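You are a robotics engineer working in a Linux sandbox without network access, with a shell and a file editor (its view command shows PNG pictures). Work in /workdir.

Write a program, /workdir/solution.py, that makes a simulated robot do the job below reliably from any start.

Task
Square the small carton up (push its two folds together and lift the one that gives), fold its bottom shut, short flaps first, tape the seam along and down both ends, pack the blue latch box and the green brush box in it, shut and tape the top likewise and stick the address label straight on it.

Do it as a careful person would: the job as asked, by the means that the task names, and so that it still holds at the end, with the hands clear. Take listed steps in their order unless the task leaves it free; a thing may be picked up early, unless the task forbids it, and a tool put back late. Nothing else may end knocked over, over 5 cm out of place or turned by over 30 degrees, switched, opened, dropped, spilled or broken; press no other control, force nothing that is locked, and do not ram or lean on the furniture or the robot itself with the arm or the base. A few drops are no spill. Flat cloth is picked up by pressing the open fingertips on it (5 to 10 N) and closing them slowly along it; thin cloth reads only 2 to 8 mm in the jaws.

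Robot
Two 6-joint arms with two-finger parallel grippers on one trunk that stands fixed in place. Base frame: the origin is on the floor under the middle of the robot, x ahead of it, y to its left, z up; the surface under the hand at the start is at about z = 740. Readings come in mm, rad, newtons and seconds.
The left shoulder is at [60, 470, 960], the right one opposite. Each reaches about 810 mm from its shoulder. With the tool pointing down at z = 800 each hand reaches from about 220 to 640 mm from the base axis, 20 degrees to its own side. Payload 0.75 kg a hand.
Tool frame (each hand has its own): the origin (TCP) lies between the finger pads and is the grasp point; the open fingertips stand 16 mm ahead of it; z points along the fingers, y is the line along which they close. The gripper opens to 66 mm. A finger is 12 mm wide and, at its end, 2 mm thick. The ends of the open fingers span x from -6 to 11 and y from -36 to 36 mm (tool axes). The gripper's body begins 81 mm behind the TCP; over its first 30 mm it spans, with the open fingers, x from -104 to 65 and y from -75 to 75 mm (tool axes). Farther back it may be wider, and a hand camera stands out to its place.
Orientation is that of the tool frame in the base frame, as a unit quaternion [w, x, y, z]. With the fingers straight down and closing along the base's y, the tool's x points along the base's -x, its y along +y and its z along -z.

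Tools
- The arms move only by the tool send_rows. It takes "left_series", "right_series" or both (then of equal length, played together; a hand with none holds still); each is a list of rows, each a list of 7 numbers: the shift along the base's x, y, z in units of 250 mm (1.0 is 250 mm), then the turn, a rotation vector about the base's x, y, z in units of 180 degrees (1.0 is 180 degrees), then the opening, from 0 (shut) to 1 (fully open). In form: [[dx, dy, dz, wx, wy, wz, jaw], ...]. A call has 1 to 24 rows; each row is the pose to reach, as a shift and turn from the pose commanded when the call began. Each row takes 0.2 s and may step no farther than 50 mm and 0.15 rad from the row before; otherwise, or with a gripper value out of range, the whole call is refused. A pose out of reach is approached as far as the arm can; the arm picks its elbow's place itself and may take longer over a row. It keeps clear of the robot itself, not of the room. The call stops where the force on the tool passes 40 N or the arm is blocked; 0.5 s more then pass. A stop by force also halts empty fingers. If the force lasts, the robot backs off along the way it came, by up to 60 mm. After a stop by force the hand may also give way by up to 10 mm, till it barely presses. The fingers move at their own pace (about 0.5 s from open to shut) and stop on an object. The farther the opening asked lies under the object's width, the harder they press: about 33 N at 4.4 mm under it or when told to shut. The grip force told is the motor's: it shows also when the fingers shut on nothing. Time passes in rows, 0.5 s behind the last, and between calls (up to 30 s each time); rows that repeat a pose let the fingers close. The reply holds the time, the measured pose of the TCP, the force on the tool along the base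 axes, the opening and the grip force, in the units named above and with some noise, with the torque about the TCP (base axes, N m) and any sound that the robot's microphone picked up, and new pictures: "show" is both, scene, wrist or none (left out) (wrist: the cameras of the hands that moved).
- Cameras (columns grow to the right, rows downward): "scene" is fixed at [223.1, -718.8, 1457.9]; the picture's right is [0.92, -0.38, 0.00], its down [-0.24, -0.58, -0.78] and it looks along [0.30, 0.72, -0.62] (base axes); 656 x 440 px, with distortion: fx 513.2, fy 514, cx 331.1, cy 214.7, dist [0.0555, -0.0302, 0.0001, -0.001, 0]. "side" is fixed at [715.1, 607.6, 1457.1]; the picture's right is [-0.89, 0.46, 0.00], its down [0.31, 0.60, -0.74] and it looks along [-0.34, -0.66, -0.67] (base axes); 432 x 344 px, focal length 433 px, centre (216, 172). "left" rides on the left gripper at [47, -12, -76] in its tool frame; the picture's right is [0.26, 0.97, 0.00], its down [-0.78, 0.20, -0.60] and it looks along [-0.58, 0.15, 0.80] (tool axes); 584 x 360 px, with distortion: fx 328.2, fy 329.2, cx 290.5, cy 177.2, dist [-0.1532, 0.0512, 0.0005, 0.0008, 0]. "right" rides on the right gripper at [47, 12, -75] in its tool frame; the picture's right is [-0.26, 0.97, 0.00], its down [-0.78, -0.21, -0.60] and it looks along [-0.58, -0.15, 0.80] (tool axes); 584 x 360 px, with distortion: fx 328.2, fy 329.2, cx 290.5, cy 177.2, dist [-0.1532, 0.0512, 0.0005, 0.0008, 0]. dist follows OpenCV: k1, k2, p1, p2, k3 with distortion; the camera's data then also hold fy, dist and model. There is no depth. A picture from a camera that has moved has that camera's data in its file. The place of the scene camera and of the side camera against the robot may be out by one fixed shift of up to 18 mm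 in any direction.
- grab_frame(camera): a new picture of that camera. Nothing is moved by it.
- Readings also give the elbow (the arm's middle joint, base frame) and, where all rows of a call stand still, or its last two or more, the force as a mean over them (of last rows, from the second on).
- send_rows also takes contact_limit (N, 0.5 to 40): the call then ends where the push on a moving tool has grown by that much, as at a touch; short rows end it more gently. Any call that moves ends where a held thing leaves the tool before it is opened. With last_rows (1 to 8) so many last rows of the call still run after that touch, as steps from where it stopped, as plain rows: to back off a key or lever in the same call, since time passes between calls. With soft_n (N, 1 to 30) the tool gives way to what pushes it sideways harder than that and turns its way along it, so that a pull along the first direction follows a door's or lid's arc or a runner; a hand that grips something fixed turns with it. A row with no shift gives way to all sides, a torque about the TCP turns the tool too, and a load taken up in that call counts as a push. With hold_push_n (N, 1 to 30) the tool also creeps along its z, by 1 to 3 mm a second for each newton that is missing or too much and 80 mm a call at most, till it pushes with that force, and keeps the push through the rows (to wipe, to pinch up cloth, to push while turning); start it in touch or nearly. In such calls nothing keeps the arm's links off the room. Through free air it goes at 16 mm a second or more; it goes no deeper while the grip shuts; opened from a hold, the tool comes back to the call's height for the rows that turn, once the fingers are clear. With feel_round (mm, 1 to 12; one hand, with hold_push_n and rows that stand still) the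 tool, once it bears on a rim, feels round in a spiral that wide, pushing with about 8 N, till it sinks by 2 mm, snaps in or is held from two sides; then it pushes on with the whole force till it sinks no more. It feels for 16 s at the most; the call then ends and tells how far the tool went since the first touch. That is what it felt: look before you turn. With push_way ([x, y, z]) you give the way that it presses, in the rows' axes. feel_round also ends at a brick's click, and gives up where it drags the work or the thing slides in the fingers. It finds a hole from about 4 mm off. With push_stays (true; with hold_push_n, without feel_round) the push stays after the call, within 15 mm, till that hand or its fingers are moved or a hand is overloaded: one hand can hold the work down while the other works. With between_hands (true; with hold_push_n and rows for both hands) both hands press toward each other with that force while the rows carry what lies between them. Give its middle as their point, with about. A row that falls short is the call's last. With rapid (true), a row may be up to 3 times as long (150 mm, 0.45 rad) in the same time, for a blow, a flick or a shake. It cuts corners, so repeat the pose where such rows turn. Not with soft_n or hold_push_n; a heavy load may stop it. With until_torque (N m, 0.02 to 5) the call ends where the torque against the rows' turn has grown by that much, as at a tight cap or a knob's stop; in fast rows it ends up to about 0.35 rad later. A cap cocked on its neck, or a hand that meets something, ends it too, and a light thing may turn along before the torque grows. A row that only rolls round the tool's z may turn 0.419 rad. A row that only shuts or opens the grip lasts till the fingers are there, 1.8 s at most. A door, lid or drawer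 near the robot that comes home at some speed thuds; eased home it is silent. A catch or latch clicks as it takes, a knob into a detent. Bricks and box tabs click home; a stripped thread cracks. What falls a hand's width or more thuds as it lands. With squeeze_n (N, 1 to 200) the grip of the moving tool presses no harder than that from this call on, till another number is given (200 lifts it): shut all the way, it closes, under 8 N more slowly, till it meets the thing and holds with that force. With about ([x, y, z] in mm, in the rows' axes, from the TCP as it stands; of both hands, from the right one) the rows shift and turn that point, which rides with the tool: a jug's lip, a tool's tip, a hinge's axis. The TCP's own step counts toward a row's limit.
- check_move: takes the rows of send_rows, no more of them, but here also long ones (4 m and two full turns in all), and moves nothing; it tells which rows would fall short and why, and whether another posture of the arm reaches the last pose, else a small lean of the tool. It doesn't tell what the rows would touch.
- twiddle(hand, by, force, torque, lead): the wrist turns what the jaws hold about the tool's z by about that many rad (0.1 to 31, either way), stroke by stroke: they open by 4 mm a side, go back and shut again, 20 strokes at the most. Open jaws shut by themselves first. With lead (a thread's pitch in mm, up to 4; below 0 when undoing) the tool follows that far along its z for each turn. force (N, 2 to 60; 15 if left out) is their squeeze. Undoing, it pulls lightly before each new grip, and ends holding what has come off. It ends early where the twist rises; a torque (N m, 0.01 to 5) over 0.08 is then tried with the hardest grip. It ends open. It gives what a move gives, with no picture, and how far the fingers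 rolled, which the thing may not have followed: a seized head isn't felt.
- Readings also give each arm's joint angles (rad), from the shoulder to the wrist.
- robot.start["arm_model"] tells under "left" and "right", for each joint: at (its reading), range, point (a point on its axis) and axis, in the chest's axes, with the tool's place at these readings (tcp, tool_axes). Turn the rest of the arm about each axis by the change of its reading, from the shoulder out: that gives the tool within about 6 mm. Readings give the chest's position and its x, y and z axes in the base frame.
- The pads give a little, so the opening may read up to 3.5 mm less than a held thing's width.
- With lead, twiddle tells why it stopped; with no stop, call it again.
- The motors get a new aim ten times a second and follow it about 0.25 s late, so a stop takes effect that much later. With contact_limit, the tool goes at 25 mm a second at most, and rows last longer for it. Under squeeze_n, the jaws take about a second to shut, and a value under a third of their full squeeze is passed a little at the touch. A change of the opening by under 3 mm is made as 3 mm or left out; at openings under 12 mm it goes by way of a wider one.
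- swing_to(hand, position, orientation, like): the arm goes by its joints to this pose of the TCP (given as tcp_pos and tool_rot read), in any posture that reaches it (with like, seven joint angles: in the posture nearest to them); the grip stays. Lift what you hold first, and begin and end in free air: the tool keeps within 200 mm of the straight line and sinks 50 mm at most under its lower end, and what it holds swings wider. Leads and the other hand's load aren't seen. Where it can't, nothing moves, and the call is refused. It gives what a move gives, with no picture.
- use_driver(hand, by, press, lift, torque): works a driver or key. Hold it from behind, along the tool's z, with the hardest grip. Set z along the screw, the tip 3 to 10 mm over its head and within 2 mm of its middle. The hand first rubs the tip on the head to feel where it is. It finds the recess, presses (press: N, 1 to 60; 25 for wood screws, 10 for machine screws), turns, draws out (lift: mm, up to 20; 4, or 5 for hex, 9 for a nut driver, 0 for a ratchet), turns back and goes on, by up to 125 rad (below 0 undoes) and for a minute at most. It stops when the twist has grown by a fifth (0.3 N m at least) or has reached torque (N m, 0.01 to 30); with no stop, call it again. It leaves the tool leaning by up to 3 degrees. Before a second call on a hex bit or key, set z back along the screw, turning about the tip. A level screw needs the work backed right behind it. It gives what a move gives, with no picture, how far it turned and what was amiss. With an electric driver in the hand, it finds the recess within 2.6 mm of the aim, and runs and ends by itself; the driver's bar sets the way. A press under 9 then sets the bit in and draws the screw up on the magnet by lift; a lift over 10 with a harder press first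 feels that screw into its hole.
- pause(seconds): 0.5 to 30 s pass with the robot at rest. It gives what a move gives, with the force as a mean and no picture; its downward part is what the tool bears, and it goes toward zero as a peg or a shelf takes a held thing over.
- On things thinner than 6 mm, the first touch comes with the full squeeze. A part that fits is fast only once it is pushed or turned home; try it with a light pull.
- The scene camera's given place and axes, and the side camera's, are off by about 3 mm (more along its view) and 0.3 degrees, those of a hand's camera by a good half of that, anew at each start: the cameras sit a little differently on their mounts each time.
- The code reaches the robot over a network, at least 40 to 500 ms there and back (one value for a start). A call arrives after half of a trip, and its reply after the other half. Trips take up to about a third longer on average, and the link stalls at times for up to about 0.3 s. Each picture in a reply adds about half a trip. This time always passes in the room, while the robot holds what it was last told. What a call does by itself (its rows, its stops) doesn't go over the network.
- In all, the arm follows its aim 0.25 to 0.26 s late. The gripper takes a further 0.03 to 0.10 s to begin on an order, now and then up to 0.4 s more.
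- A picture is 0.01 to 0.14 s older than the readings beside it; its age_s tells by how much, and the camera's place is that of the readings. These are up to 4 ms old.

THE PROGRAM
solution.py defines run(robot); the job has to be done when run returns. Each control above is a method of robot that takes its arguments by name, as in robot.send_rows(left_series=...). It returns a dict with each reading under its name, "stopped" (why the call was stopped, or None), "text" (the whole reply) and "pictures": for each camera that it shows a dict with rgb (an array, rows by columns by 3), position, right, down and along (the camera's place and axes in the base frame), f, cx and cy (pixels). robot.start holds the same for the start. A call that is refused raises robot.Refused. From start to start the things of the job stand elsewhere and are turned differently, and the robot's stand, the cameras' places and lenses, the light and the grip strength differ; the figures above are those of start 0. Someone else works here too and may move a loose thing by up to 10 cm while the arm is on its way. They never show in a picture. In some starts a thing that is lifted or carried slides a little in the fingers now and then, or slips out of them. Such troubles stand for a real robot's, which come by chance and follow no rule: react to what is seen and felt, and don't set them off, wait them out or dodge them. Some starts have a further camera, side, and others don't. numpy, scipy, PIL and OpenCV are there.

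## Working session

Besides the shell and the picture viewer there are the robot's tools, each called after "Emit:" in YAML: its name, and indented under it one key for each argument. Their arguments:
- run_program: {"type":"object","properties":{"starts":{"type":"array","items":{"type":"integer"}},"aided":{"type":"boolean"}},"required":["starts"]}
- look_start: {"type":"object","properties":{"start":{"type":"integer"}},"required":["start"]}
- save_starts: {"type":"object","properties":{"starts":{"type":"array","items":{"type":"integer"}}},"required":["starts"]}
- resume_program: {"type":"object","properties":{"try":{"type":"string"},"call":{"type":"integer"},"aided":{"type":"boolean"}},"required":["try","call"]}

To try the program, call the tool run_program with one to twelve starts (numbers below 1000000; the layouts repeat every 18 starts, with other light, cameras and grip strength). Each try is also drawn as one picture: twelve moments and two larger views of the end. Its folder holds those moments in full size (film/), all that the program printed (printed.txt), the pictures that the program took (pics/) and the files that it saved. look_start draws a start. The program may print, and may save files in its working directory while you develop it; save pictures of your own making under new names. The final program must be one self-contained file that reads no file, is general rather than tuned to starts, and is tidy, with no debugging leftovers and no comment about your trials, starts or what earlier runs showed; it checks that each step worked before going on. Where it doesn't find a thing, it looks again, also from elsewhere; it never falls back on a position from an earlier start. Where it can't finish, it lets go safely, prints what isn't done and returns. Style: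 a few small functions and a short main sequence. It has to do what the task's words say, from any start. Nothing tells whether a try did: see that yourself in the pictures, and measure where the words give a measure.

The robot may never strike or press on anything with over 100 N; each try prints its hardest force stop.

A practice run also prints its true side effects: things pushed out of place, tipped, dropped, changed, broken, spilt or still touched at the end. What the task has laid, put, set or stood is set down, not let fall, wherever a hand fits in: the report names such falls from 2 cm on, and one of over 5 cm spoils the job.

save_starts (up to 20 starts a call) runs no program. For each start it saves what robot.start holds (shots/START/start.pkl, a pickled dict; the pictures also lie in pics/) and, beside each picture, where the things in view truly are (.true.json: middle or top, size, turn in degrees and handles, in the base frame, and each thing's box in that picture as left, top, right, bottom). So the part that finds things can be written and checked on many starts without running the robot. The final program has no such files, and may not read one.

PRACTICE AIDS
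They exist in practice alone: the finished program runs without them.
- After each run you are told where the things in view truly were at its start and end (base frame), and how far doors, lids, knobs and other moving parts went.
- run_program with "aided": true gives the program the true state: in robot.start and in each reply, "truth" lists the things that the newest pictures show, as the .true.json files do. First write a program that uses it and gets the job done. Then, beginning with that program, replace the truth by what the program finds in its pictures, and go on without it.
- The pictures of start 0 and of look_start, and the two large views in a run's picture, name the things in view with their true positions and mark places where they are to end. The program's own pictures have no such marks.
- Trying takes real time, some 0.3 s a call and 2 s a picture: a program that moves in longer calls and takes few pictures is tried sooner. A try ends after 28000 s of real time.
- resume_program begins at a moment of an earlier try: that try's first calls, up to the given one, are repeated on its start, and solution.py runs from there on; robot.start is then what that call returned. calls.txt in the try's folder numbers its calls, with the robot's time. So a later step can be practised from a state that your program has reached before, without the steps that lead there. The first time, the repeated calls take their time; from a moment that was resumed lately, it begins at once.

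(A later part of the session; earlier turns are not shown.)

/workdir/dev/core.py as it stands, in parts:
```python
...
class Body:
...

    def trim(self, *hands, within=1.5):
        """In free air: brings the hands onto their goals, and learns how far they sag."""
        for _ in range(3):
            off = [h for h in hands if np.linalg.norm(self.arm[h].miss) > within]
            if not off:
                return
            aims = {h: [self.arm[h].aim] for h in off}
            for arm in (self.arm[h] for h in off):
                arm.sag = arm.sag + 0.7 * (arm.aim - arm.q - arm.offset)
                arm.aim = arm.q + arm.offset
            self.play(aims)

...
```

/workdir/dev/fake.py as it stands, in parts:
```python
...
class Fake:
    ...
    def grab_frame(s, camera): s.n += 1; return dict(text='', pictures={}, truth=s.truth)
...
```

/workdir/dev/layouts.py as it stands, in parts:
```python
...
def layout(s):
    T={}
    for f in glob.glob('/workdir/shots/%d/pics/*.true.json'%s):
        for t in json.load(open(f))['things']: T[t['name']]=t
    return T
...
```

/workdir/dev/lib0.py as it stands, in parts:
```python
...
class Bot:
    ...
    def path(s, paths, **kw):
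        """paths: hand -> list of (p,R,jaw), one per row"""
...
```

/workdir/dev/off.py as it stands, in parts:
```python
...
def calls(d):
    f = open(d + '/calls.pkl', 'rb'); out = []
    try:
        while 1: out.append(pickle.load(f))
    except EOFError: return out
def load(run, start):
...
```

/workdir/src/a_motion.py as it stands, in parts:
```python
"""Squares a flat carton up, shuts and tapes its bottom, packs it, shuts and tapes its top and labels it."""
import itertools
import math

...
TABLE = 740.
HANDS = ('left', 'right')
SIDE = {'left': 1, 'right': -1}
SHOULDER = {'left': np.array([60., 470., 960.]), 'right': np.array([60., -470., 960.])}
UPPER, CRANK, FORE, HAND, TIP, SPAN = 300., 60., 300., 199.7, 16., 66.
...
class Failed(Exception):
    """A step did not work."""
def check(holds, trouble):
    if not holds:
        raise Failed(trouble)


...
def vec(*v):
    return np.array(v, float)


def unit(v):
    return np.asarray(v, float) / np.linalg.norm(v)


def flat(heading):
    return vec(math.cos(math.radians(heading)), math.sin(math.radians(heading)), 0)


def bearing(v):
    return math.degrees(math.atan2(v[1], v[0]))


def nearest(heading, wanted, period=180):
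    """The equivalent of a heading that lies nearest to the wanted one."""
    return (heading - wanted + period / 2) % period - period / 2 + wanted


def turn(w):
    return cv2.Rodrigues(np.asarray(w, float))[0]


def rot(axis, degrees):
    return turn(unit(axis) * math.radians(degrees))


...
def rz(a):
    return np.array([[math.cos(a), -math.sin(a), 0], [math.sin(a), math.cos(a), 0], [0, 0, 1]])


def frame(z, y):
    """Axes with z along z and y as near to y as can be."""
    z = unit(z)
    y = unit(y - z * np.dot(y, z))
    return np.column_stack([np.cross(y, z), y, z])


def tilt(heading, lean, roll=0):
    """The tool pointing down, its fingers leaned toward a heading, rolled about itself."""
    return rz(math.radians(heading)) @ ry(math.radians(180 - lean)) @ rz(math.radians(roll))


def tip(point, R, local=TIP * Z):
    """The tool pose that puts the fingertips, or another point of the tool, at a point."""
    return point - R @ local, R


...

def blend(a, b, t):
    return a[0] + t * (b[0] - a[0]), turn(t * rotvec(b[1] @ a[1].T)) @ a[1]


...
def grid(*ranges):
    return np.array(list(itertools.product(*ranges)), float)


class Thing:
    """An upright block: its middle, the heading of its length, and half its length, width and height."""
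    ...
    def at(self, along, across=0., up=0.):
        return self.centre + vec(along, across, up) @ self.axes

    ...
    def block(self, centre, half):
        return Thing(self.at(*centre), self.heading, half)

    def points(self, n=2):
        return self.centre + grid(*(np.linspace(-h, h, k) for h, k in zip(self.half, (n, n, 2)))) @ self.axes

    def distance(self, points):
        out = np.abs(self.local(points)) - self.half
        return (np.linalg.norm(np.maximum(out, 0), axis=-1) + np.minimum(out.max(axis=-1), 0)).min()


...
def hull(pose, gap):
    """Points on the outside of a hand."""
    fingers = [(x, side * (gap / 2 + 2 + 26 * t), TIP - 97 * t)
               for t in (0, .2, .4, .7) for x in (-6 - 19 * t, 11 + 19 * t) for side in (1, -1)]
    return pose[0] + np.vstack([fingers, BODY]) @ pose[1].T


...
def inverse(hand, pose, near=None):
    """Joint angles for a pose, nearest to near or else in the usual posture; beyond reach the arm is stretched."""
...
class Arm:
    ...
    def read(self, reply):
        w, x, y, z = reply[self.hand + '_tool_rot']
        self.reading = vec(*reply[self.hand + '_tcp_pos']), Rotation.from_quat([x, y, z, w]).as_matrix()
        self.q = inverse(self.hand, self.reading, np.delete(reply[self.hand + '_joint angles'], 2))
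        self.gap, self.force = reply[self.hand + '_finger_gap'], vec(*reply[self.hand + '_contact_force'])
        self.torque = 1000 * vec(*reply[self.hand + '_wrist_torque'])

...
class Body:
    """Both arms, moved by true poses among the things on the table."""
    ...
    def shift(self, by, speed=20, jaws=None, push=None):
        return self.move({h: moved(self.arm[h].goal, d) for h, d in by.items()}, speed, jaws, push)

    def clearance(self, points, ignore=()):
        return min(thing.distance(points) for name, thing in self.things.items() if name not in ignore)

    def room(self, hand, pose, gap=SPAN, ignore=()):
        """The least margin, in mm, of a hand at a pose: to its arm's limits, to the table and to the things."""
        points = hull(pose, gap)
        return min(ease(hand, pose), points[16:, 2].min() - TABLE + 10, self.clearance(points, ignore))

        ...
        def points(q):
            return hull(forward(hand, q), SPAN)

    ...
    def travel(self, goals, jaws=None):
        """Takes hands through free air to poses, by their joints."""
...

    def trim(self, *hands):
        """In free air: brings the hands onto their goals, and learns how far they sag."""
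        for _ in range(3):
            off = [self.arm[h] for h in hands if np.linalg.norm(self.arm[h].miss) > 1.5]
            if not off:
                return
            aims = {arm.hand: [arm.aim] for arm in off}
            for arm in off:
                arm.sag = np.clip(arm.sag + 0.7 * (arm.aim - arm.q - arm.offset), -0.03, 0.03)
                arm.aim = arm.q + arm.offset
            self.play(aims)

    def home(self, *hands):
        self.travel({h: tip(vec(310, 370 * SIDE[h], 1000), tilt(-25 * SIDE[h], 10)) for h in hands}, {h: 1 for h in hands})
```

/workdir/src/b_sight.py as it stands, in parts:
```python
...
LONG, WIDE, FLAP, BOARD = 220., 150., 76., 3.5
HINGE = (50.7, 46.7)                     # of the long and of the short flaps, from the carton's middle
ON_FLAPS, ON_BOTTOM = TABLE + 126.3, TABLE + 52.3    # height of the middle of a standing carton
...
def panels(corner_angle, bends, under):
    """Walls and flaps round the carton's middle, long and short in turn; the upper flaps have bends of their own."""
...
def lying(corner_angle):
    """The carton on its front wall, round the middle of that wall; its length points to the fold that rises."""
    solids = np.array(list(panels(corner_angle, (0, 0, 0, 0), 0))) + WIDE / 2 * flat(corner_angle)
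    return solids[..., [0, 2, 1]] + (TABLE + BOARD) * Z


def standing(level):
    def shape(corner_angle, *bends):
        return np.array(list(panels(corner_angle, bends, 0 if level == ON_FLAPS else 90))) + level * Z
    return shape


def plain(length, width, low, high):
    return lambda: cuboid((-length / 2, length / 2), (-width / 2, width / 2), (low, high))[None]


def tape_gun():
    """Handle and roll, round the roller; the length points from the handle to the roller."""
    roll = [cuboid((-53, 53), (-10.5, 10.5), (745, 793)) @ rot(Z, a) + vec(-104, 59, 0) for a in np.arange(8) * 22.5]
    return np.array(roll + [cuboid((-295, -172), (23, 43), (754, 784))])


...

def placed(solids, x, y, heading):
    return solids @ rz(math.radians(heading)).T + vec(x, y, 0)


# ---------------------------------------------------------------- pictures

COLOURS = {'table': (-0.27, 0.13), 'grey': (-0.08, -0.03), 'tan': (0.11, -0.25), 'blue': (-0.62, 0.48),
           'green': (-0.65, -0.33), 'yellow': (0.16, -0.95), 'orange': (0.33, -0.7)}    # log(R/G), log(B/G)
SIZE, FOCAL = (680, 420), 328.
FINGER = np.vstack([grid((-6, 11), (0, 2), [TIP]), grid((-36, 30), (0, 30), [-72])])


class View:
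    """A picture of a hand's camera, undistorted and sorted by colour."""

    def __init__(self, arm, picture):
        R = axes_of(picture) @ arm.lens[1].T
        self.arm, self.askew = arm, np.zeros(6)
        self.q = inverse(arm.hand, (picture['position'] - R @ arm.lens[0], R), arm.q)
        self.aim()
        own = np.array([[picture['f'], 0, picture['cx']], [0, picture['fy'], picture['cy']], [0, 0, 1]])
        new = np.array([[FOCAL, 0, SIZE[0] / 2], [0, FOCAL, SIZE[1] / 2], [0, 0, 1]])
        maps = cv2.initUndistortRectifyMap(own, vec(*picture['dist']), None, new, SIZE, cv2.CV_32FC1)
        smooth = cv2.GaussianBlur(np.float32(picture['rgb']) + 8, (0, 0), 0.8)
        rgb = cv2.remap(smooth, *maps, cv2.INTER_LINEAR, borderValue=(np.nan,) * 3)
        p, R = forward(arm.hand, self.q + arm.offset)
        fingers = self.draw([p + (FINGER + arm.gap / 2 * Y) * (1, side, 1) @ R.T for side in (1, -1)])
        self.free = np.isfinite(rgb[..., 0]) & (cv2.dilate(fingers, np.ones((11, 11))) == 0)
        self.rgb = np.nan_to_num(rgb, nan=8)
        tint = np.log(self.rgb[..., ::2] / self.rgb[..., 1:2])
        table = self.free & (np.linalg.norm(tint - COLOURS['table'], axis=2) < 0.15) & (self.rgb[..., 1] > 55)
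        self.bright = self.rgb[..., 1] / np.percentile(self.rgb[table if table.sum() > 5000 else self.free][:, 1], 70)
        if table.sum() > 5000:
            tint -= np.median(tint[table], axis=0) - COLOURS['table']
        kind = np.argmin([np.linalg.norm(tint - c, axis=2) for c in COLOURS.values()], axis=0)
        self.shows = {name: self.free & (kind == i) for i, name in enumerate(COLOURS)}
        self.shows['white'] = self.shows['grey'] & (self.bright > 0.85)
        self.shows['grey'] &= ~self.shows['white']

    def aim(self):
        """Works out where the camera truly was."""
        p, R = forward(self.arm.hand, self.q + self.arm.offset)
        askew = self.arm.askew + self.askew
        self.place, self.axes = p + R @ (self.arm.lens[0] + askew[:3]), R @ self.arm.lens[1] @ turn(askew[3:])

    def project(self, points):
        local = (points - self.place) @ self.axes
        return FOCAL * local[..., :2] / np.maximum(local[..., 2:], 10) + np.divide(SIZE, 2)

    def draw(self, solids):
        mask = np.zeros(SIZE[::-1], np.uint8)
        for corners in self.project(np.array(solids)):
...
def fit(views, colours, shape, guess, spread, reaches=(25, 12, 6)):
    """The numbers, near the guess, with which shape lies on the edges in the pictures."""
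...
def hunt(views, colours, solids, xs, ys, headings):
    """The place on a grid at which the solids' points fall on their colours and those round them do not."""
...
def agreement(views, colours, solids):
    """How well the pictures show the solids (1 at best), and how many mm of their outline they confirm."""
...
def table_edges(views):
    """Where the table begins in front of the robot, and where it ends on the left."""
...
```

```bash
cd /workdir && python - <<'E'
s=open('src/b_sight.py').read()
s=s.replace('''        self.shows['grey'] &= ~self.shows['white']
''','''        self.shows['grey'] &= ~self.shows['white']
        for name in ('blue', 'green'):
            self.fill(name)

    def fill(self, colour):
        """Gives the stickers and print on a box the colour of the box."""
        mask = np.zeros(SIZE[::-1], np.uint8)
        for contour in cv2.findContours(np.uint8(self.shows[colour]), cv2.RETR_EXTERNAL, cv2.CHAIN_APPROX_SIMPLE)[0]:
            if cv2.contourArea(contour) > 100:
                cv2.fillConvexPoly(mask, cv2.convexHull(contour), 1)
        for name in ('table', 'grey', 'white'):
            self.shows[name] &= mask == 0
        self.shows[colour] |= self.free & (mask > 0)
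''')
s=s.replace('''def placed(solids, x, y, heading):
    return solids @ rz(math.radians(heading)).T + vec(x, y, 0)
''','''def placed(solids, x, y, heading):
    return solids @ rz(math.radians(heading)).T + vec(x, y, 0)


def bounds(solids, x, y, heading):
    low, high = solids.min(axis=(0, 1)), solids.max(axis=(0, 1))
    return Thing(placed((low + high) / 2, x, y, heading), heading, (high - low) / 2)


Kind = collections.namedtuple('Kind', 'name colours shape level distance')
BLUE = Kind('blue box', 'blue/table', plain(95, 50, TABLE, TABLE + 40), TABLE + 20, 240)
GREEN = Kind('green box', 'green/table', plain(85, 45, TABLE, TABLE + 32), TABLE + 16, 240)
LABEL = Kind('label', 'white/table grey tan', plain(114, 76, 814.6, 815), 815, 240)
GUN = Kind('tape gun', 'yellow orange/table', tape_gun, TABLE + 29, 340)
LEAFLET = Kind('leaflet', 'white/table grey', leaflet, TABLE, 450)
LYING = Kind('carton', 'tan/table', lying, TABLE + BOARD, 430)
INVERTED = Kind('carton', 'tan orange/table grey', standing(ON_FLAPS), ON_FLAPS, 400)
UPRIGHT = Kind('carton', 'tan orange/table grey', standing(ON_BOTTOM), ON_BOTTOM, 400)
''')
s=s.replace("def standing(level):\n    def shape(corner_angle, *bends):","def standing(level):\n    def shape(corner_angle=90, *bends):").replace("panels(corner_angle, bends, 0 if","panels(corner_angle, bends or (0, 0, 0, 0), 0 if")
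open('src/b_sight.py','w').write(s)
s=open('src/a_motion.py').read()
s=s.replace("import itertools\n","import collections\nimport itertools\n")
s=s.replace('''    def trim(self, *hands):
        """In free air: brings the hands onto their goals, and learns how far they sag."""
        for _ in range(3):
            off = [self.arm[h] for h in hands if np.linalg.norm(self.arm[h].miss) > 1.5]''','''    def trim(self, *hands, within=1.5):
        """In free air: brings the hands onto their goals, and learns how far they sag."""
        for _ in range(4):
            off = [self.arm[h] for h in hands if np.linalg.norm(self.arm[h].miss) > within]''')
s=s.replace('''def blend(a, b, t):''','''def swung(pose, point, R):
    return point + R @ (pose[0] - point), R @ pose[1]


def leaning(toward, lean, y):
    """The tool pointing down with its body leaned toward a direction, closing along y."""
    c, s, _ = flat(lean)
    return frame(-c * Z - s * toward, y)


def blend(a, b, t):''')
open('src/a_motion.py','w').write(s)
E
cat > src/c_look.py <<'E'
# ---------------------------------------------------------------- finding things

def look_poses(b, hand, target, distance, leans, sides):
    """Free poses from which a hand's camera has the target above and between the fingers."""
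    lens, axes = b.arm[hand].lens
    sight = frame(axes @ vec(0, -0.15, 1), axes[:, 1])
    for lean, side, roll in grid(leans, sides, range(0, 360, 30)):
        ray = tilt(bearing(target - SHOULDER[hand]) + side, lean, roll)
        pose = tip(target - distance * ray[:, 2], ray @ sight.T, lens)
        if b.room(hand, pose) > 25:
            yield pose


def snap(b, hand):
    return View(b.arm[hand], b.robot.grab_frame(camera=hand)['pictures'][hand])


def look(b, hands, target, distance, lean=0, side=0):
    """Pictures of a place; a hand that cannot look as steeply as asked looks more aslant."""
    goals = {}
    for hand, more in itertools.product(hands, (0, 15, 30, 45)):
        if hand not in goals:
            poses = list(look_poses(b, hand, target, distance + more, [lean + more], [side, side - 30, side + 30]))
            if poses:
                goals[hand] = min(poses, key=lambda p: np.abs(inverse(hand, p) - b.arm[hand].aim) @ (3, 3, 3, 1, 1, 0.7))
    if goals:
        b.travel(goals, {h: 1 for h in goals})
    return [snap(b, h) for h in goals]


def note(b, kind, x):
    """Enters a thing among the obstacles. Gives its place, with the further numbers of its shape as angles."""
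    thing, box = Thing((x[0], x[1], kind.level), x[2]), bounds(kind.shape(*x[3:]), *x[:3])
    thing.kind, thing.angles, thing.half, b.things[kind.name] = kind, x[3:], box.half, box
    if kind is LABEL:
        b.things['feeder'] = thing.block((26, 0, -38), (60, 61, 38))
    if kind is LEAFLET:
        del b.things[kind.name]
        b.things.update({f'leaflet {i}': thing.block((0, 22 * i, 44 + 88 * i), (210, 97 - 22 * i, 44)) for i in range(3)})
    return thing


def numbers(thing):
    return np.r_[thing.centre[:2], thing.heading, thing.angles]


def match(views, kind, guess):
    """The numbers of the kind's shape near a guess, and whether the pictures bear them out."""
    def shape(x):
        return placed(kind.shape(*x[3:]), *x[:3])

    x = fit(views, kind.colours, shape, guess, np.r_[15, 15, 8, [8] * len(guess[3:4]), [15] * len(guess[4:])])
    inside, outline = agreement(views, kind.colours, shape(x))
    return x, inside > 0.85 and outline > (500 if kind.name == 'carton' else 130)


def recognise(views, kind, guess):
    """As match, but if the thing is not where it was thought to be, it is sought round that place."""
    x, seen = match(views, kind, guess)
    if not seen:
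        near = np.arange(-130, 131, 10)
        place = hunt(views, kind.colours, kind.shape(*guess[3:]), guess[0] + near, guess[1] + near,
                     guess[2] + np.arange(-42, 43, 7) * (2 if kind in (BLUE, GREEN) else 1))
        x, seen = match(views, kind, np.r_[place, guess[3:]])
    return x, seen


def locate(b, hands, kind, guess):
    """Looks for a thing near a guess, from elsewhere too if need be."""
    guess = vec(*guess)
    target = note(b, kind, guess).at(0)
    target[:2] = b.things[kind.name].centre[:2]
    for farther, lean, side in ((0, 0, 0), (80, 15, 40), (140, 15, -40)):
        views = look(b, hands, target, kind.distance + farther, lean + 30 * (len(hands) - 1), side)
        x, seen = recognise(views, kind, guess) if views else (guess, False)
        if seen:
            return note(b, kind, x)
    raise Failed(f'the {kind.name} is not to be seen as it should be')


def approach(b, thing, hover, jaws=None):
    """Brings hands to their poses by a thing and makes sure that it still lies there; if not, they follow it."""
    for _ in range(4):
        goals = hover(thing)
        b.travel(goals, jaws)
        b.trim(*goals)
        views = [snap(b, h) for h in goals if b.arm[h].jaw > 0.6]
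        x, seen = match(views, thing.kind, numbers(thing))
        if seen and np.abs(x - numbers(thing))[:3].max() < 5:
            return thing
        x, seen = recognise(views, thing.kind, numbers(thing))
        b.shift({h: 60 * Z for h in goals})
        thing = locate(b, list(goals), thing.kind, x if seen else numbers(thing))
    raise Failed(f'the {thing.kind.name} does not stay where it is seen')


def calibration_views(b, hand, carton):
    """Pictures of the flat carton from postures as unlike as can be."""
    spots = ((75, 0, 400), (75 - 150 * SIDE[hand], 90, 260), (75 - 150 * SIDE[hand], -90, 280))
    poses = [p for a, c, far in spots for p in look_poses(b, hand, carton.at(a, c), far, (0, 20, 35), (-60, 0, 60))]
    if len(poses) < 20:
        poses += look_poses(b, hand, carton.at(*spots[1][:2]), 420, (40, 50), (-60, 0, 60))
    check(poses, 'the carton lies too far off')
    joints = np.array([inverse(hand, p) for p in poses]) * (2, 2, 2, 1, 1.5, 0.7)
    picks, views = [np.linalg.norm(joints - joints.mean(axis=0), axis=1).argmin()], []
    while len(picks) < 7:
        picks.append(np.linalg.norm(joints[:, None] - joints[picks], axis=2).min(axis=1).argmax())
    while picks:
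        picks.sort(key=lambda i: -np.abs(inverse(hand, poses[i]) - b.arm[hand].aim).max())
        b.travel({hand: poses[picks.pop()]})
        views.append(snap(b, hand))
    b.home(hand)
    return views


def calibrate(b, views, guess):
    """Finds the flat carton's place together with how far each joint's reading and each camera's mount are off."""
    solids, arms = lying(2), list(b.arm.values())

    def shape(x):
        for arm, (offset, askew) in zip(arms, x[3:].reshape(2, 2, 6)):
            arm.aim, arm.offset, arm.askew = arm.aim + offset - arm.offset, offset, askew
        for view in views:
            view.aim()
        return placed(solids, *x[:3])

    errors = np.r_[np.radians([1, 0.6, 0.6, 2.5, 2.5, 2.5]), [1.2] * 3, np.radians([0.17] * 3)]
    x = fit(views, LYING.colours, shape, np.r_[guess, np.zeros(24)], np.r_[40, 40, 10, errors, errors], (50, 30, 15, 8, 5))
    shown = [agreement([view], LYING.colours, shape(x)) for view in views]
    good = [view.arm.hand for view, (inside, outline) in zip(views, shown) if inside > 0.95 and outline > 250]
    return np.r_[x[:3], 2], min(map(good.count, HANDS)) >= 5 and len(good) >= 0.85 * sum(outline > 250 for _, outline in shown)


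def sweep(b, lean):
    """Pictures of the whole table."""
    views = []
    for hand, spots in (('right', ((480, -560), (420, -220))), ('left', ((450, 200), (300, 230), (380, -20)))):
        for spot in spots:
            views += look(b, [hand], vec(*spot, TABLE), 450, lean)
        b.home(hand)
    return views


def survey(b):
    """Calibrates the arms on the flat carton and finds everything on the table."""
    b.things.update(near=Thing((450, 0, 778), 0, (250, 900, 38)), far=Thing((900, 0, 870), 0, (270, 900, 140)))
    b.home(*HANDS)
    for lean in (0, 20, 10):
        views = sweep(b, lean)
        place = hunt(views, LYING.colours, lying(2), np.arange(220, 640, 15), np.arange(-380, 130, 15), np.arange(-139, -40, 7))
        for hand in HANDS:
            views += calibration_views(b, hand, Thing((*place[:2], TABLE), place[2]))
        x, calibrated = calibrate(b, views, place)
        if calibrated:
            break
    check(calibrated, 'the flat carton is not to be seen clearly')
    b.front, b.edge = table_edges(views)
    found = {LYING: note(b, LYING, x)}
    for kind, xs, ys, headings in ((BLUE, (200, 720), (-250, 480), (0, 180)), (GREEN, (200, 720), (-250, 480), (0, 180)),
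                                   (LABEL, (350, 740), (-180, 400), (-60, 61)), (GUN, (420, 880), (-880, -340), (-40, 61)),
                                   (LEAFLET, (640, 960), (-520, 100), (-120, -59))):
        x, seen = match(views, kind, hunt(views, kind.colours, kind.shape(), *(np.arange(*r, 12) for r in (xs, ys, headings))))
        found[kind] = note(b, kind, x)
        if not seen and kind is not LEAFLET:
            found[kind] = locate(b, ['right' if kind is GUN else 'left'], kind, x)
    del b.things['near'], b.things['far']
    return found
E
cat > src/d_plan.py <<'E'
# ---------------------------------------------------------------- the hands' poses at the work
# A standing carton points its length to the left hand's end; the left hand also has the side that lies across.

FOLD_FINGER, TOP_FINGER = vec(2.5, -33, TIP), vec(2.5, 33, TIP)
TOP = HINGE[0] + BOARD                                   # the shut flaps' face, from the carton's middle
GRIP = vec(-190, 31, -2), rot(Y, -40.5) @ frame(-Z, -Y)  # the hand on the tape gun, in the gun's axes
GUN_MASS, GUN_WEIGHT, GUN_FLEX = vec(-115, 48, 0), 4.5, math.radians(4.2) / 1000
SEATS = {GREEN: 32, BLUE: -20}                           # along the carton, clear of the short flaps' swing


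def stop_pose(carton, out=0., up=0.):
    """The left fingertips on the table, against the flat carton's left fold."""
    return tip(carton.at(-LONG / 2 - 2 - out, 0, up - BOARD), tilt(carton.heading, 40, -90))


def fold_pose(carton, angle, out=0., up=0.):
    """A right finger against the fold that rises."""
    c, s, _ = flat(angle)
    return tip(carton.at(LONG / 2 + WIDE * c + out, 0, WIDE * s + up), tilt(carton.heading + 180, 15, 90), FOLD_FINGER)


def bend_pose(carton, angle, up=0.):
    """The other finger on the wall that has become the top."""
    c, s, _ = flat(angle)
    return tip(carton.at(LONG / 2 + WIDE * c - 62, 0, WIDE * s - 5.5 + up), tilt(carton.heading + 180, -4, 90), TOP_FINGER)


def pinch_pose(carton, out=0., up=0.):
    """The right hand, level, on the upper bottom flap of the lying carton."""
    c, s, _ = flat(carton.angles[0])
    return carton.at(WIDE * c, 58 + out, WIDE * s + BOARD / 2 + up), frame(-carton.across, -Z)


def hang_pose(carton, up=0.):
    """The same grip on the standing carton."""
    return carton.at(0, -(WIDE + BOARD) / 2, 58 + up), frame(-Z, carton.across)


def carry_pose(carton, up=0.):
    return tip(carton.at(0, -(WIDE + BOARD) / 2, HINGE[0] + 30 + up), frame(-Z, -carton.across))


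def splay_pose(carton, hand, bend, up=0.):
    """Pinching a long flap that is bent outward."""
    s = SIDE[hand]
    pose = tip(carton.at(35 * s, s * (WIDE + BOARD) / 2, HINGE[0] + 44 + up), leaning(s * carton.along, 22, carton.across))
    return swung(pose, carton.at(0, s * WIDE / 2, HINGE[0]), rot(s * carton.along, bend))


def hold_pose(carton, up=0.):
    """The left hand on its short flap."""
    return tip(carton.at(LONG / 2 + 3, 0, HINGE[1] + 42 + up), leaning(carton.along, 5 + up / 5, -carton.along))


def crease_pose(carton, hand, inside, up, gap=SPAN):
    """Astride an end wall, the inner fingertip so far inside it and over the short flap's hinge."""
    out = SIDE[hand] * carton.along
    return tip(carton.at(SIDE[hand] * (LONG / 2 - inside), 0, HINGE[1] + up), leaning(out, 8, -out), vec(2.5, gap / 2, TIP))


def push_pose(carton, hand, bend, radius=55.):
    """Shut fingertips on the outside of a long flap."""
    s = SIDE[hand]
    point = carton.at(0, s * WIDE / 2, HINGE[0]) + rot(-s * carton.along, bend) @ (radius * Z + 5 * s * carton.across)
    return tip(point, tilt(carton.heading + 45 + 90 * s, 45, 180))


def roof_pose(carton, up=0.):
    """The left hand astride the seam, holding both long flaps down."""
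    return tip(carton.at(10, 0, TOP + up), tilt(carton.heading + 180, 40, 180))


def side_pose(carton, up=0., out=0.):
    """The left hand holding the carton down beside the seam."""
    return tip(carton.at(10, 60 + out, TOP + up), tilt(carton.heading + 120, 42))


def gun_pose(roller, axes):
    return roller + axes @ GRIP[0], axes @ GRIP[1]


def rest_pose(gun, up=0.):
    return gun_pose(gun.at(0, 0, up), rz(math.radians(gun.heading)))


def tape_pose(carton, along, up, pitch, force=np.zeros(3)):
    """The gun's roller in line with the seam, its handle at a pitch; the grip gives under the force and the weight."""
    axes = np.column_stack([-carton.along, Z, -carton.across]) @ rz(-math.radians(pitch))
    torque = np.cross(-axes @ GRIP[0], force) + np.cross(axes @ (GUN_MASS - GRIP[0]), GUN_WEIGHT * Z)
    p, R = gun_pose(carton.at(along, 0, TOP + up), axes)
    return p, turn(GUN_FLEX * (torque @ axes[:, 2]) * axes[:, 2]) @ R


def clamp_pose(carton, hand, level, roll, lean, out=0., yaw=0.):
    """Open jaws astride one of two opposite upright edges, rolled about the diagonal between them."""
    s, bisector = SIDE[hand], unit(carton.along + carton.across)
    corner = carton.at(LONG / 2 + BOARD, WIDE / 2 + BOARD) - carton.centre
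    middle = vec(*carton.centre[:2], level)
    pose = tip(middle + s * (corner + (out - 33) * bisector), leaning(s * bisector, 90 - lean, s * np.cross(Z, bisector)))
    return swung(pose, middle, rot(Z, yaw) @ rot(corner, -roll))


def box_pose(box, lean=12., up=0.):
    """The left hand on a box, its body leaned along the box."""
    return tip(box.at(0, 0, box.half[2] - 14 + up), leaning(box.along, lean, box.across))


def seat(carton, box):
    return Thing(carton.at(SEATS[box.kind], -13, TABLE + 6 + box.half[2] - carton.centre[2]), carton.heading - 90, box.half)


def label_pose(point, heading, pitch):
    """Pinching the label's end, with a finger above it and one below."""
    return tip(point, leaning(-flat(heading), 90 - pitch, Z))


def lay_pose(carton, hand, along, up):
    s = SIDE[hand]
    return label_pose(carton.at(s * along, 35 * s, TOP + up), carton.heading + 90 + 90 * s, 22)


def dab_pose(carton, hand, along, up=0.):
    """The other hand's fingertips on the label that a hand lays."""
    s = SIDE[hand]
    return tip(carton.at(s * along, 35 * s, TOP + up), tilt(carton.heading + (-60 if s > 0 else 150), 30))


# ---------------------------------------------------------------- where to work

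def best(options, margins, enough):
    """The first option with margins of at least enough, or else the one whose least margin is largest."""
    choice, top = None, -np.inf
    for option in options:
        least = enough
        for margin in margins(option):
            least = min(least, margin)
            if least <= top:
                break
        else:
            choice, top = option, least
            if top >= enough:
                break
    return choice, top


def around(place, kind, offsets, angles=()):
    """Places round a given one, the nearest first."""
    for dx, dy, dh in sorted(offsets, key=lambda d: np.linalg.norm(d * (1, 1, 2))):
        thing = Thing((place[0] + dx, place[1] + dy, kind.level), place[2] + dh)
        thing.kind, thing.angles = kind, vec(*angles)
        yield thing


def squaring_poses(carton):
    squared = next(around(numbers(carton), LYING, [np.zeros(3)], [90]))
    yield from (('left', stop_pose(carton, out, up), 0) for out, up in ((0, 0), (15, 0), (50, 100)))
    yield from (('right', fold_pose(carton, angle, 12), SPAN) for angle in (2, 45, 90))
    yield 'right', bend_pose(carton, 140), SPAN
    yield from (('right', pinch_pose(squared, out), SPAN) for out in (0, 100))


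def closing_poses(carton):
    for hand in HANDS:
        yield from ((hand, splay_pose(carton, hand, *p), 0) for p in ((0, 52), (75, 0)))
        yield from ((hand, crease_pose(carton, hand, *p), SPAN) for p in ((-22, 95), (46, 0), (36, -38)))
        yield from ((hand, push_pose(carton, hand, *p), 0) for p in ((-68, 95), (0, 55), (100, 50)))
    yield from (('left', pose, SPAN) for pose in (roof_pose(carton), roof_pose(carton, 85), side_pose(carton), hold_pose(carton, 60)))
    yield from (('right', tape_pose(carton, *p), 22) for p in ((-150, -55, 110), (-95, 16, 98), (140, 12, 30), (160, -65, 58)))


def turning_poses(carton):
    for hand in HANDS:
        yield from ((hand, clamp_pose(carton, hand, *p), SPAN)
                    for p in ((844, 0, 30, 45), (955, 0, 10), (955, 90, 0), (955, 180, -10), (816, 180, -35, 50, -10)))


def packing_poses(carton, boxes):
    yield from (('left', box_pose(seat(carton, box), up=up), SPAN) for box in boxes for up in (0, 175))
    yield from ((hand, splay_pose(carton, hand, *p), 0) for hand in HANDS for p in ((0, 52), (75, 0)))


def upright(carton):
    return next(around(numbers(carton), UPRIGHT, [np.zeros(3)]))


def footprint(carton):
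    """Points round where a standing carton is worked on and turned."""
    return np.array([vec(*carton.centre[:2], z) + 140 * flat(a) for a in range(0, 360, 10) for z in (760, 810)])


def swept(carton):
    """Points of a lying carton, flat and bent over."""
    flat_points = bounds(lying(2), *numbers(carton)[:3]).points(12)
    return np.vstack([flat_points, [carton.at(-LONG / 2 - t, c, t * 0.85) for t in range(0, 110, 20) for c in range(-127, 128, 23)]])


LOOSE = ('carton', BLUE.name, GREEN.name)


def plan_work(b, boxes):
    """Where the carton is best shut and taped, and where packed."""
    def shared(carton, poses, inset):
        yield carton.centre[0] - b.front - inset
        yield b.clearance(footprint(carton), LOOSE)
        yield from (b.room(hand, pose, gap, LOOSE + (GUN.name,)) for hand, pose, gap in poses)

    def closing(carton):
        yield from shared(carton, itertools.chain(closing_poses(carton), closing_poses(upright(carton)), turning_poses(carton)), 80)
        yield b.clearance(placed(tape_gun().reshape(-1, 3)[:1] * 0 + carton.at(-230, 0, -60), 0, 0, 0), LOOSE + (GUN.name,)) - 40

    offsets = grid(range(-90, 91, 10), range(-120, 121, 10), range(-14, 15, 7))
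    work, margin = best(around((370, -65, 137), INVERTED, offsets), closing, 18)
    packing, spare = best(around(numbers(work), UPRIGHT, offsets[offsets[:, 2] == 0]),
                          lambda carton: shared(carton, packing_poses(carton, boxes), 70), 12)
    return work, packing, margin, spare


def squaring_margins(b, carton):
    yield carton.at(75)[0] - b.front - 60
    yield b.clearance(swept(carton), LOOSE) - 5
    yield from (b.room(hand, pose, gap, LOOSE) for hand, pose, gap in squaring_poses(carton))


def plan_squaring(b, carton):
    """The nearest place at which both hands can square the carton up."""
    offsets = grid(range(-240, 141, 12), range(-120, 241, 12), [0])
    return best(around(numbers(carton), LYING, offsets, [2]), lambda place: squaring_margins(b, place), 18)


def plan_grip(b, box):
    """The end of a box toward which the hand leans, and how far."""
    ends = [Thing(box.centre, box.heading + flip, box.half) for flip in (0, 180)]
    options = [(end, lean) for lean in (12, 0, -12, 24, -24, 36, -36, 45) for end in ends]
    return best(options, lambda o: (b.room('left', box_pose(*o, up), SPAN, [box.kind.name]) for up in (0, 50)), 12)


def plan_parking(b, box, lean, traffic):
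    """The nearest place for a box that is out of the way and from which it can be packed."""
    def margins(spot):
        spot.half = box.half
        corners = spot.points(5)
        yield min(corners[:, 0].min() - b.front, b.edge - corners[:, 1].max()) + 12
        yield b.clearance(corners, ['carton', box.kind.name])
        yield spot.distance(traffic)
        yield from (b.room('left', box_pose(spot, *p), SPAN, ['carton', box.kind.name]) for p in ((12, 0), (12, 120), (lean, 0)))

    spots = grid(range(b.front + 25, 640, 15), range(-40, b.edge - 20, 15), range(0, 360, 30)) - numbers(box)
    spots[:, 2] = nearest(spots[:, 2], 0, 360)
    return best(around(numbers(box), box.kind, np.vstack([np.zeros(3), spots])), margins, 25)
E
cat > dev/t_plan.py <<'E'
import sys, glob, types, pickle, time; sys.path.insert(0,'/workdir/dev')
import numpy as np, cv2
from layouts import layout
S = types.ModuleType('S')
for f in sorted(glob.glob('/workdir/src/[a-d]_*.py')): exec(compile(open(f).read(), f, 'exec'), S.__dict__)
np.set_printoptions(precision=0, suppress=True, linewidth=200)
from scene import scene, draw
ims=[]
for n in map(int,sys.argv[1].split(',')):
    b=S.Body(types.SimpleNamespace(start=pickle.load(open('/workdir/shots/%d/start.pkl'%n,'rb')))); F=scene(S,b,n); t=time.time()
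    boxes=[F[S.GREEN],F[S.BLUE]]
    W,P,m1,m2=S.plan_work(b,boxes); Q,m3=S.plan_squaring(b,F[S.LYING])
    o='%2d f%d e%d W%s %.0f P%s %.0f drag%s %.0f'%(n,b.front,b.edge,S.numbers(W),m1,S.numbers(P)[:2],m2,(Q.centre-F[S.LYING].centre)[:2],m3)
    poses=[*S.squaring_poses(Q),*S.closing_poses(W),*S.closing_poses(S.upright(W)),*S.turning_poses(W),*S.packing_poses(P,boxes)]
    pts=np.vstack([S.hull(p,g) for h,p,g in poses]+[S.swept(Q),S.swept(F[S.LYING])[:288],S.footprint(W),S.footprint(P)]); pts=pts[pts[:,2]<830]
    old=dict(b.things)
    for box in boxes:
        (end,lean),m=S.plan_grip(b,box); end.kind,end.angles=box.kind,box.angles; spot,m4=S.plan_parking(b,end,lean,pts); S.note(b,box.kind,S.numbers(spot))
        o+=' | %s %d %.0f -> %s %.0f'%(box.kind.name[0],lean,m,S.numbers(spot),m4)
    print(o,'%.0fs'%(time.time()-t)); ims.append(draw(S,b,n,old,pts))
ims+=[ims[0]*0]*(-len(ims)%3); cv2.imwrite('/workdir/tmp/%s.png'%sys.argv[2],np.vstack([np.hstack(ims[i:i+3]) for i in range(0,len(ims),3)]))
E
cat > dev/scene.py <<'E'
import glob,pickle,numpy as np,cv2
from layouts import layout
EDGE={0:(188,468),1:(240,476),2:(188,220),3:(176,472),4:(296,320),5:(240,480),7:(176,316),9:(244,380),10:(240,268),13:(240,468),14:(246,316),17:(290,424)}
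def truths(n):
    L=layout(n%18)
    for d in glob.glob('/workdir/runs/044_start%d'%(n%18)):
        f=open(d+'/calls.pkl','rb')
        try:
            while 1:
                for t in pickle.load(f)[2].get('truth',[]): L[t['name']]=t
        except EOFError: pass
    return L
def scene(S,b,n):
    L=truths(n); b.front,b.edge=EDGE.get(n,(245,420)); g=lambda k:np.r_[L[k]['centre'][:2],L[k]['yaw']]; F={}
    F[S.LYING]=S.note(b,S.LYING,np.r_[g('small carton'),2])
    for k,name in((S.BLUE,'blue latch box'),(S.GREEN,'green brush box'),(S.LABEL,'address label')): F[k]=S.note(b,k,g(name)+(0,0,90))
    x=g('yellow tape gun') if 'yellow tape gun' in L else np.array([470,-510,10.]); F[S.GUN]=S.note(b,S.GUN,np.r_[S.placed(S.vec(141.5,-50.5,0),*x)[:2],x[2]])
    F[S.LEAFLET]=S.note(b,S.LEAFLET,g('carton leaflet') if 'carton leaflet' in L else np.array([820 if n==4 else 760,-200,-90.]))
    return F
def draw(S,b,n,old,pts):
    im=np.full((380,600,3),255,np.uint8); px=lambda p:(int(250-p[1]*.5),int(430-p[0]*.5))
    cv2.rectangle(im,px((b.front,b.edge)),px((900,-900)),(240,225,210),-1)
    for p in pts: cv2.circle(im,px(p),1,(0,0,255) if p[2]<790 else (180,180,255),-1)
    for T,w in((old,1),(b.things,2)):
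        for k,t in T.items(): cv2.polylines(im,[cv2.convexHull(np.array([px(p) for p in t.points()]))],True,{'blue box':(255,0,0),'green box':(0,160,0),'carton':(40,120,190)}.get(k,(60,60,60)),w)
    cv2.putText(im,str(n),(5,20),0,.7,(0,0,0),2); return im
E
python dev/t_plan.py 0,1,2,3,4,5,6,7,8 a > tmp/o1 & python dev/t_plan.py 9,10,11,12,13,14,15,16,17 b > tmp/o2; wait; cat tmp/o1 tmp/o2
```

```text
 0 f188 e468 W[ 410. -105.  137.] -1 P[340.  15.] 9 drag[24.  0.] -10 | g 12 12 -> [318. 335.  30.] 25 | b 12 12 -> [438. 305. 210.] 25 15s
 1 f240 e476 W[ 410. -105.  137.] -1 P[320.  15.] -2 drag[-12.  12.] -0 | g 12 12 -> [355. 275. 180.] 25 | b 12 12 -> [385. 365. 150.] 25 13s
 2 f188 e220 W[ 370. -115.  151.] -3 P[320. -15.] 10 drag[-36.  24.] -10 | g 12 12 -> [393. 170. 180.] 25 | b 12 12 -> [498. 110.  60.] 25 10s
 3 f176 e472 W[370. -75. 144.] -4 P[320.  35.] 5 drag[ 0. 12.] -10 | g 12 12 -> [291. 365.  60.] 25 | b 12 12 -> [306. 245. 180.] 25 13s
 4 f296 e320 W[400. -85. 137.] -3 P[380.  25.] 7 drag[-156.   96.] -10 | g 12 12 -> [426. 215. 150.] 25 | b 12 12 -> [531. 275. 180.] 25 8s
 5 f240 e480 W[ 410. -105.  137.] -1 P[350.  15.] 12 drag[ 24. -24.] 15 | g 12 12 -> [364. 261. 127.] 25 | b 12 12 -> [475. 260. 120.] 25 13s
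 6 f245 e420 W[ 410. -105.  137.] -1 P[350.  15.] 12 drag[48. 24.] 0 | g 12 12 -> [285. 215. 270.] 25 | b 12 12 -> [390. 260.  30.] 25 12s
 7 f176 e316 W[ 360. -105.  151.] -8 P[300. -45.] -10 drag[0. 0.] -10 | g 12 12 -> [321. 170. 240.] 25 | b 12 12 -> [426. 230. 210.] 25 8s
 8 f245 e420 W[ 410. -105.  137.] -1 P[350.  15.] 12 drag[  0. -72.] 18 | g 12 12 -> [330. 215. 210.] 25 | b 12 12 -> [465. 303. 260.] 25 8s
 9 f244 e380 W[ 410. -105.  137.] -2 P[350.  15.] 12 drag[-84. -12.] 11 | g 12 12 -> [449. 200. 240.] 25 | b 12 12 -> [329. 215. 180.] 25 9s
10 f240 e268 W[ 370. -115.  151.] -3 P[320. -15.] 10 drag[-108.   36.] -10 | g 12 12 -> [340. 200.  30.] 25 | b 12 12 -> [445. 140. 150.] 25 8s
11 f245 e420 W[ 410. -105.  137.] -1 P[350.  15.] 12 drag[36. 24.] 18 | g 12 12 -> [420. 215. -60.] 25 | b 12 12 -> [315. 230. 240.] 25 11s
12 f245 e420 W[ 410. -105.  137.] -2 P[340.  15.] 10 drag[-24.   0.] -10 | g 12 12 -> [345. 215.   0.] 25 | b 12 12 -> [480. 170. 150.] 25 9s
13 f240 e468 W[ 410. -105.  137.] -1 P[340.  15.] 11 drag[ 12. -48.] 14 | g 12 12 -> [321. 248. -16.] 25 | b 24 12 -> [460. 320. 210.] 25 14s
14 f246 e316 W[ 410. -105.  137.] -1 P[350.  15.] 12 drag[ 12. 108.] -2 | g 0 12 -> [496. 170.  60.] 25 | b 12 12 -> [316. 245. -90.] 25 11s
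15 f245 e420 W[ 410. -105.  137.] -1 P[340.  15.] 11 drag[ 12. -48.] 18 | g 12 12 -> [435. 260. 150.] 25 | b 12 12 -> [315. 215. 180.] 25 11s
16 f245 e420 W[ 370. -115.  151.] -3 P[330. -15.] 12 drag[96.  0.] 5 | g 12 12 -> [435. 260. 270.] 25 | b 12 12 -> [315. 245.  30.] 25 10s
17 f290 e424 W[ 410. -105.  137.] -1 P[370.  15.] 5 drag[ 60. -12.] 15 | g 12 12 -> [515. 225. 144.] 25 | b 12 12 -> [375. 215. 180.] 25 8s
```

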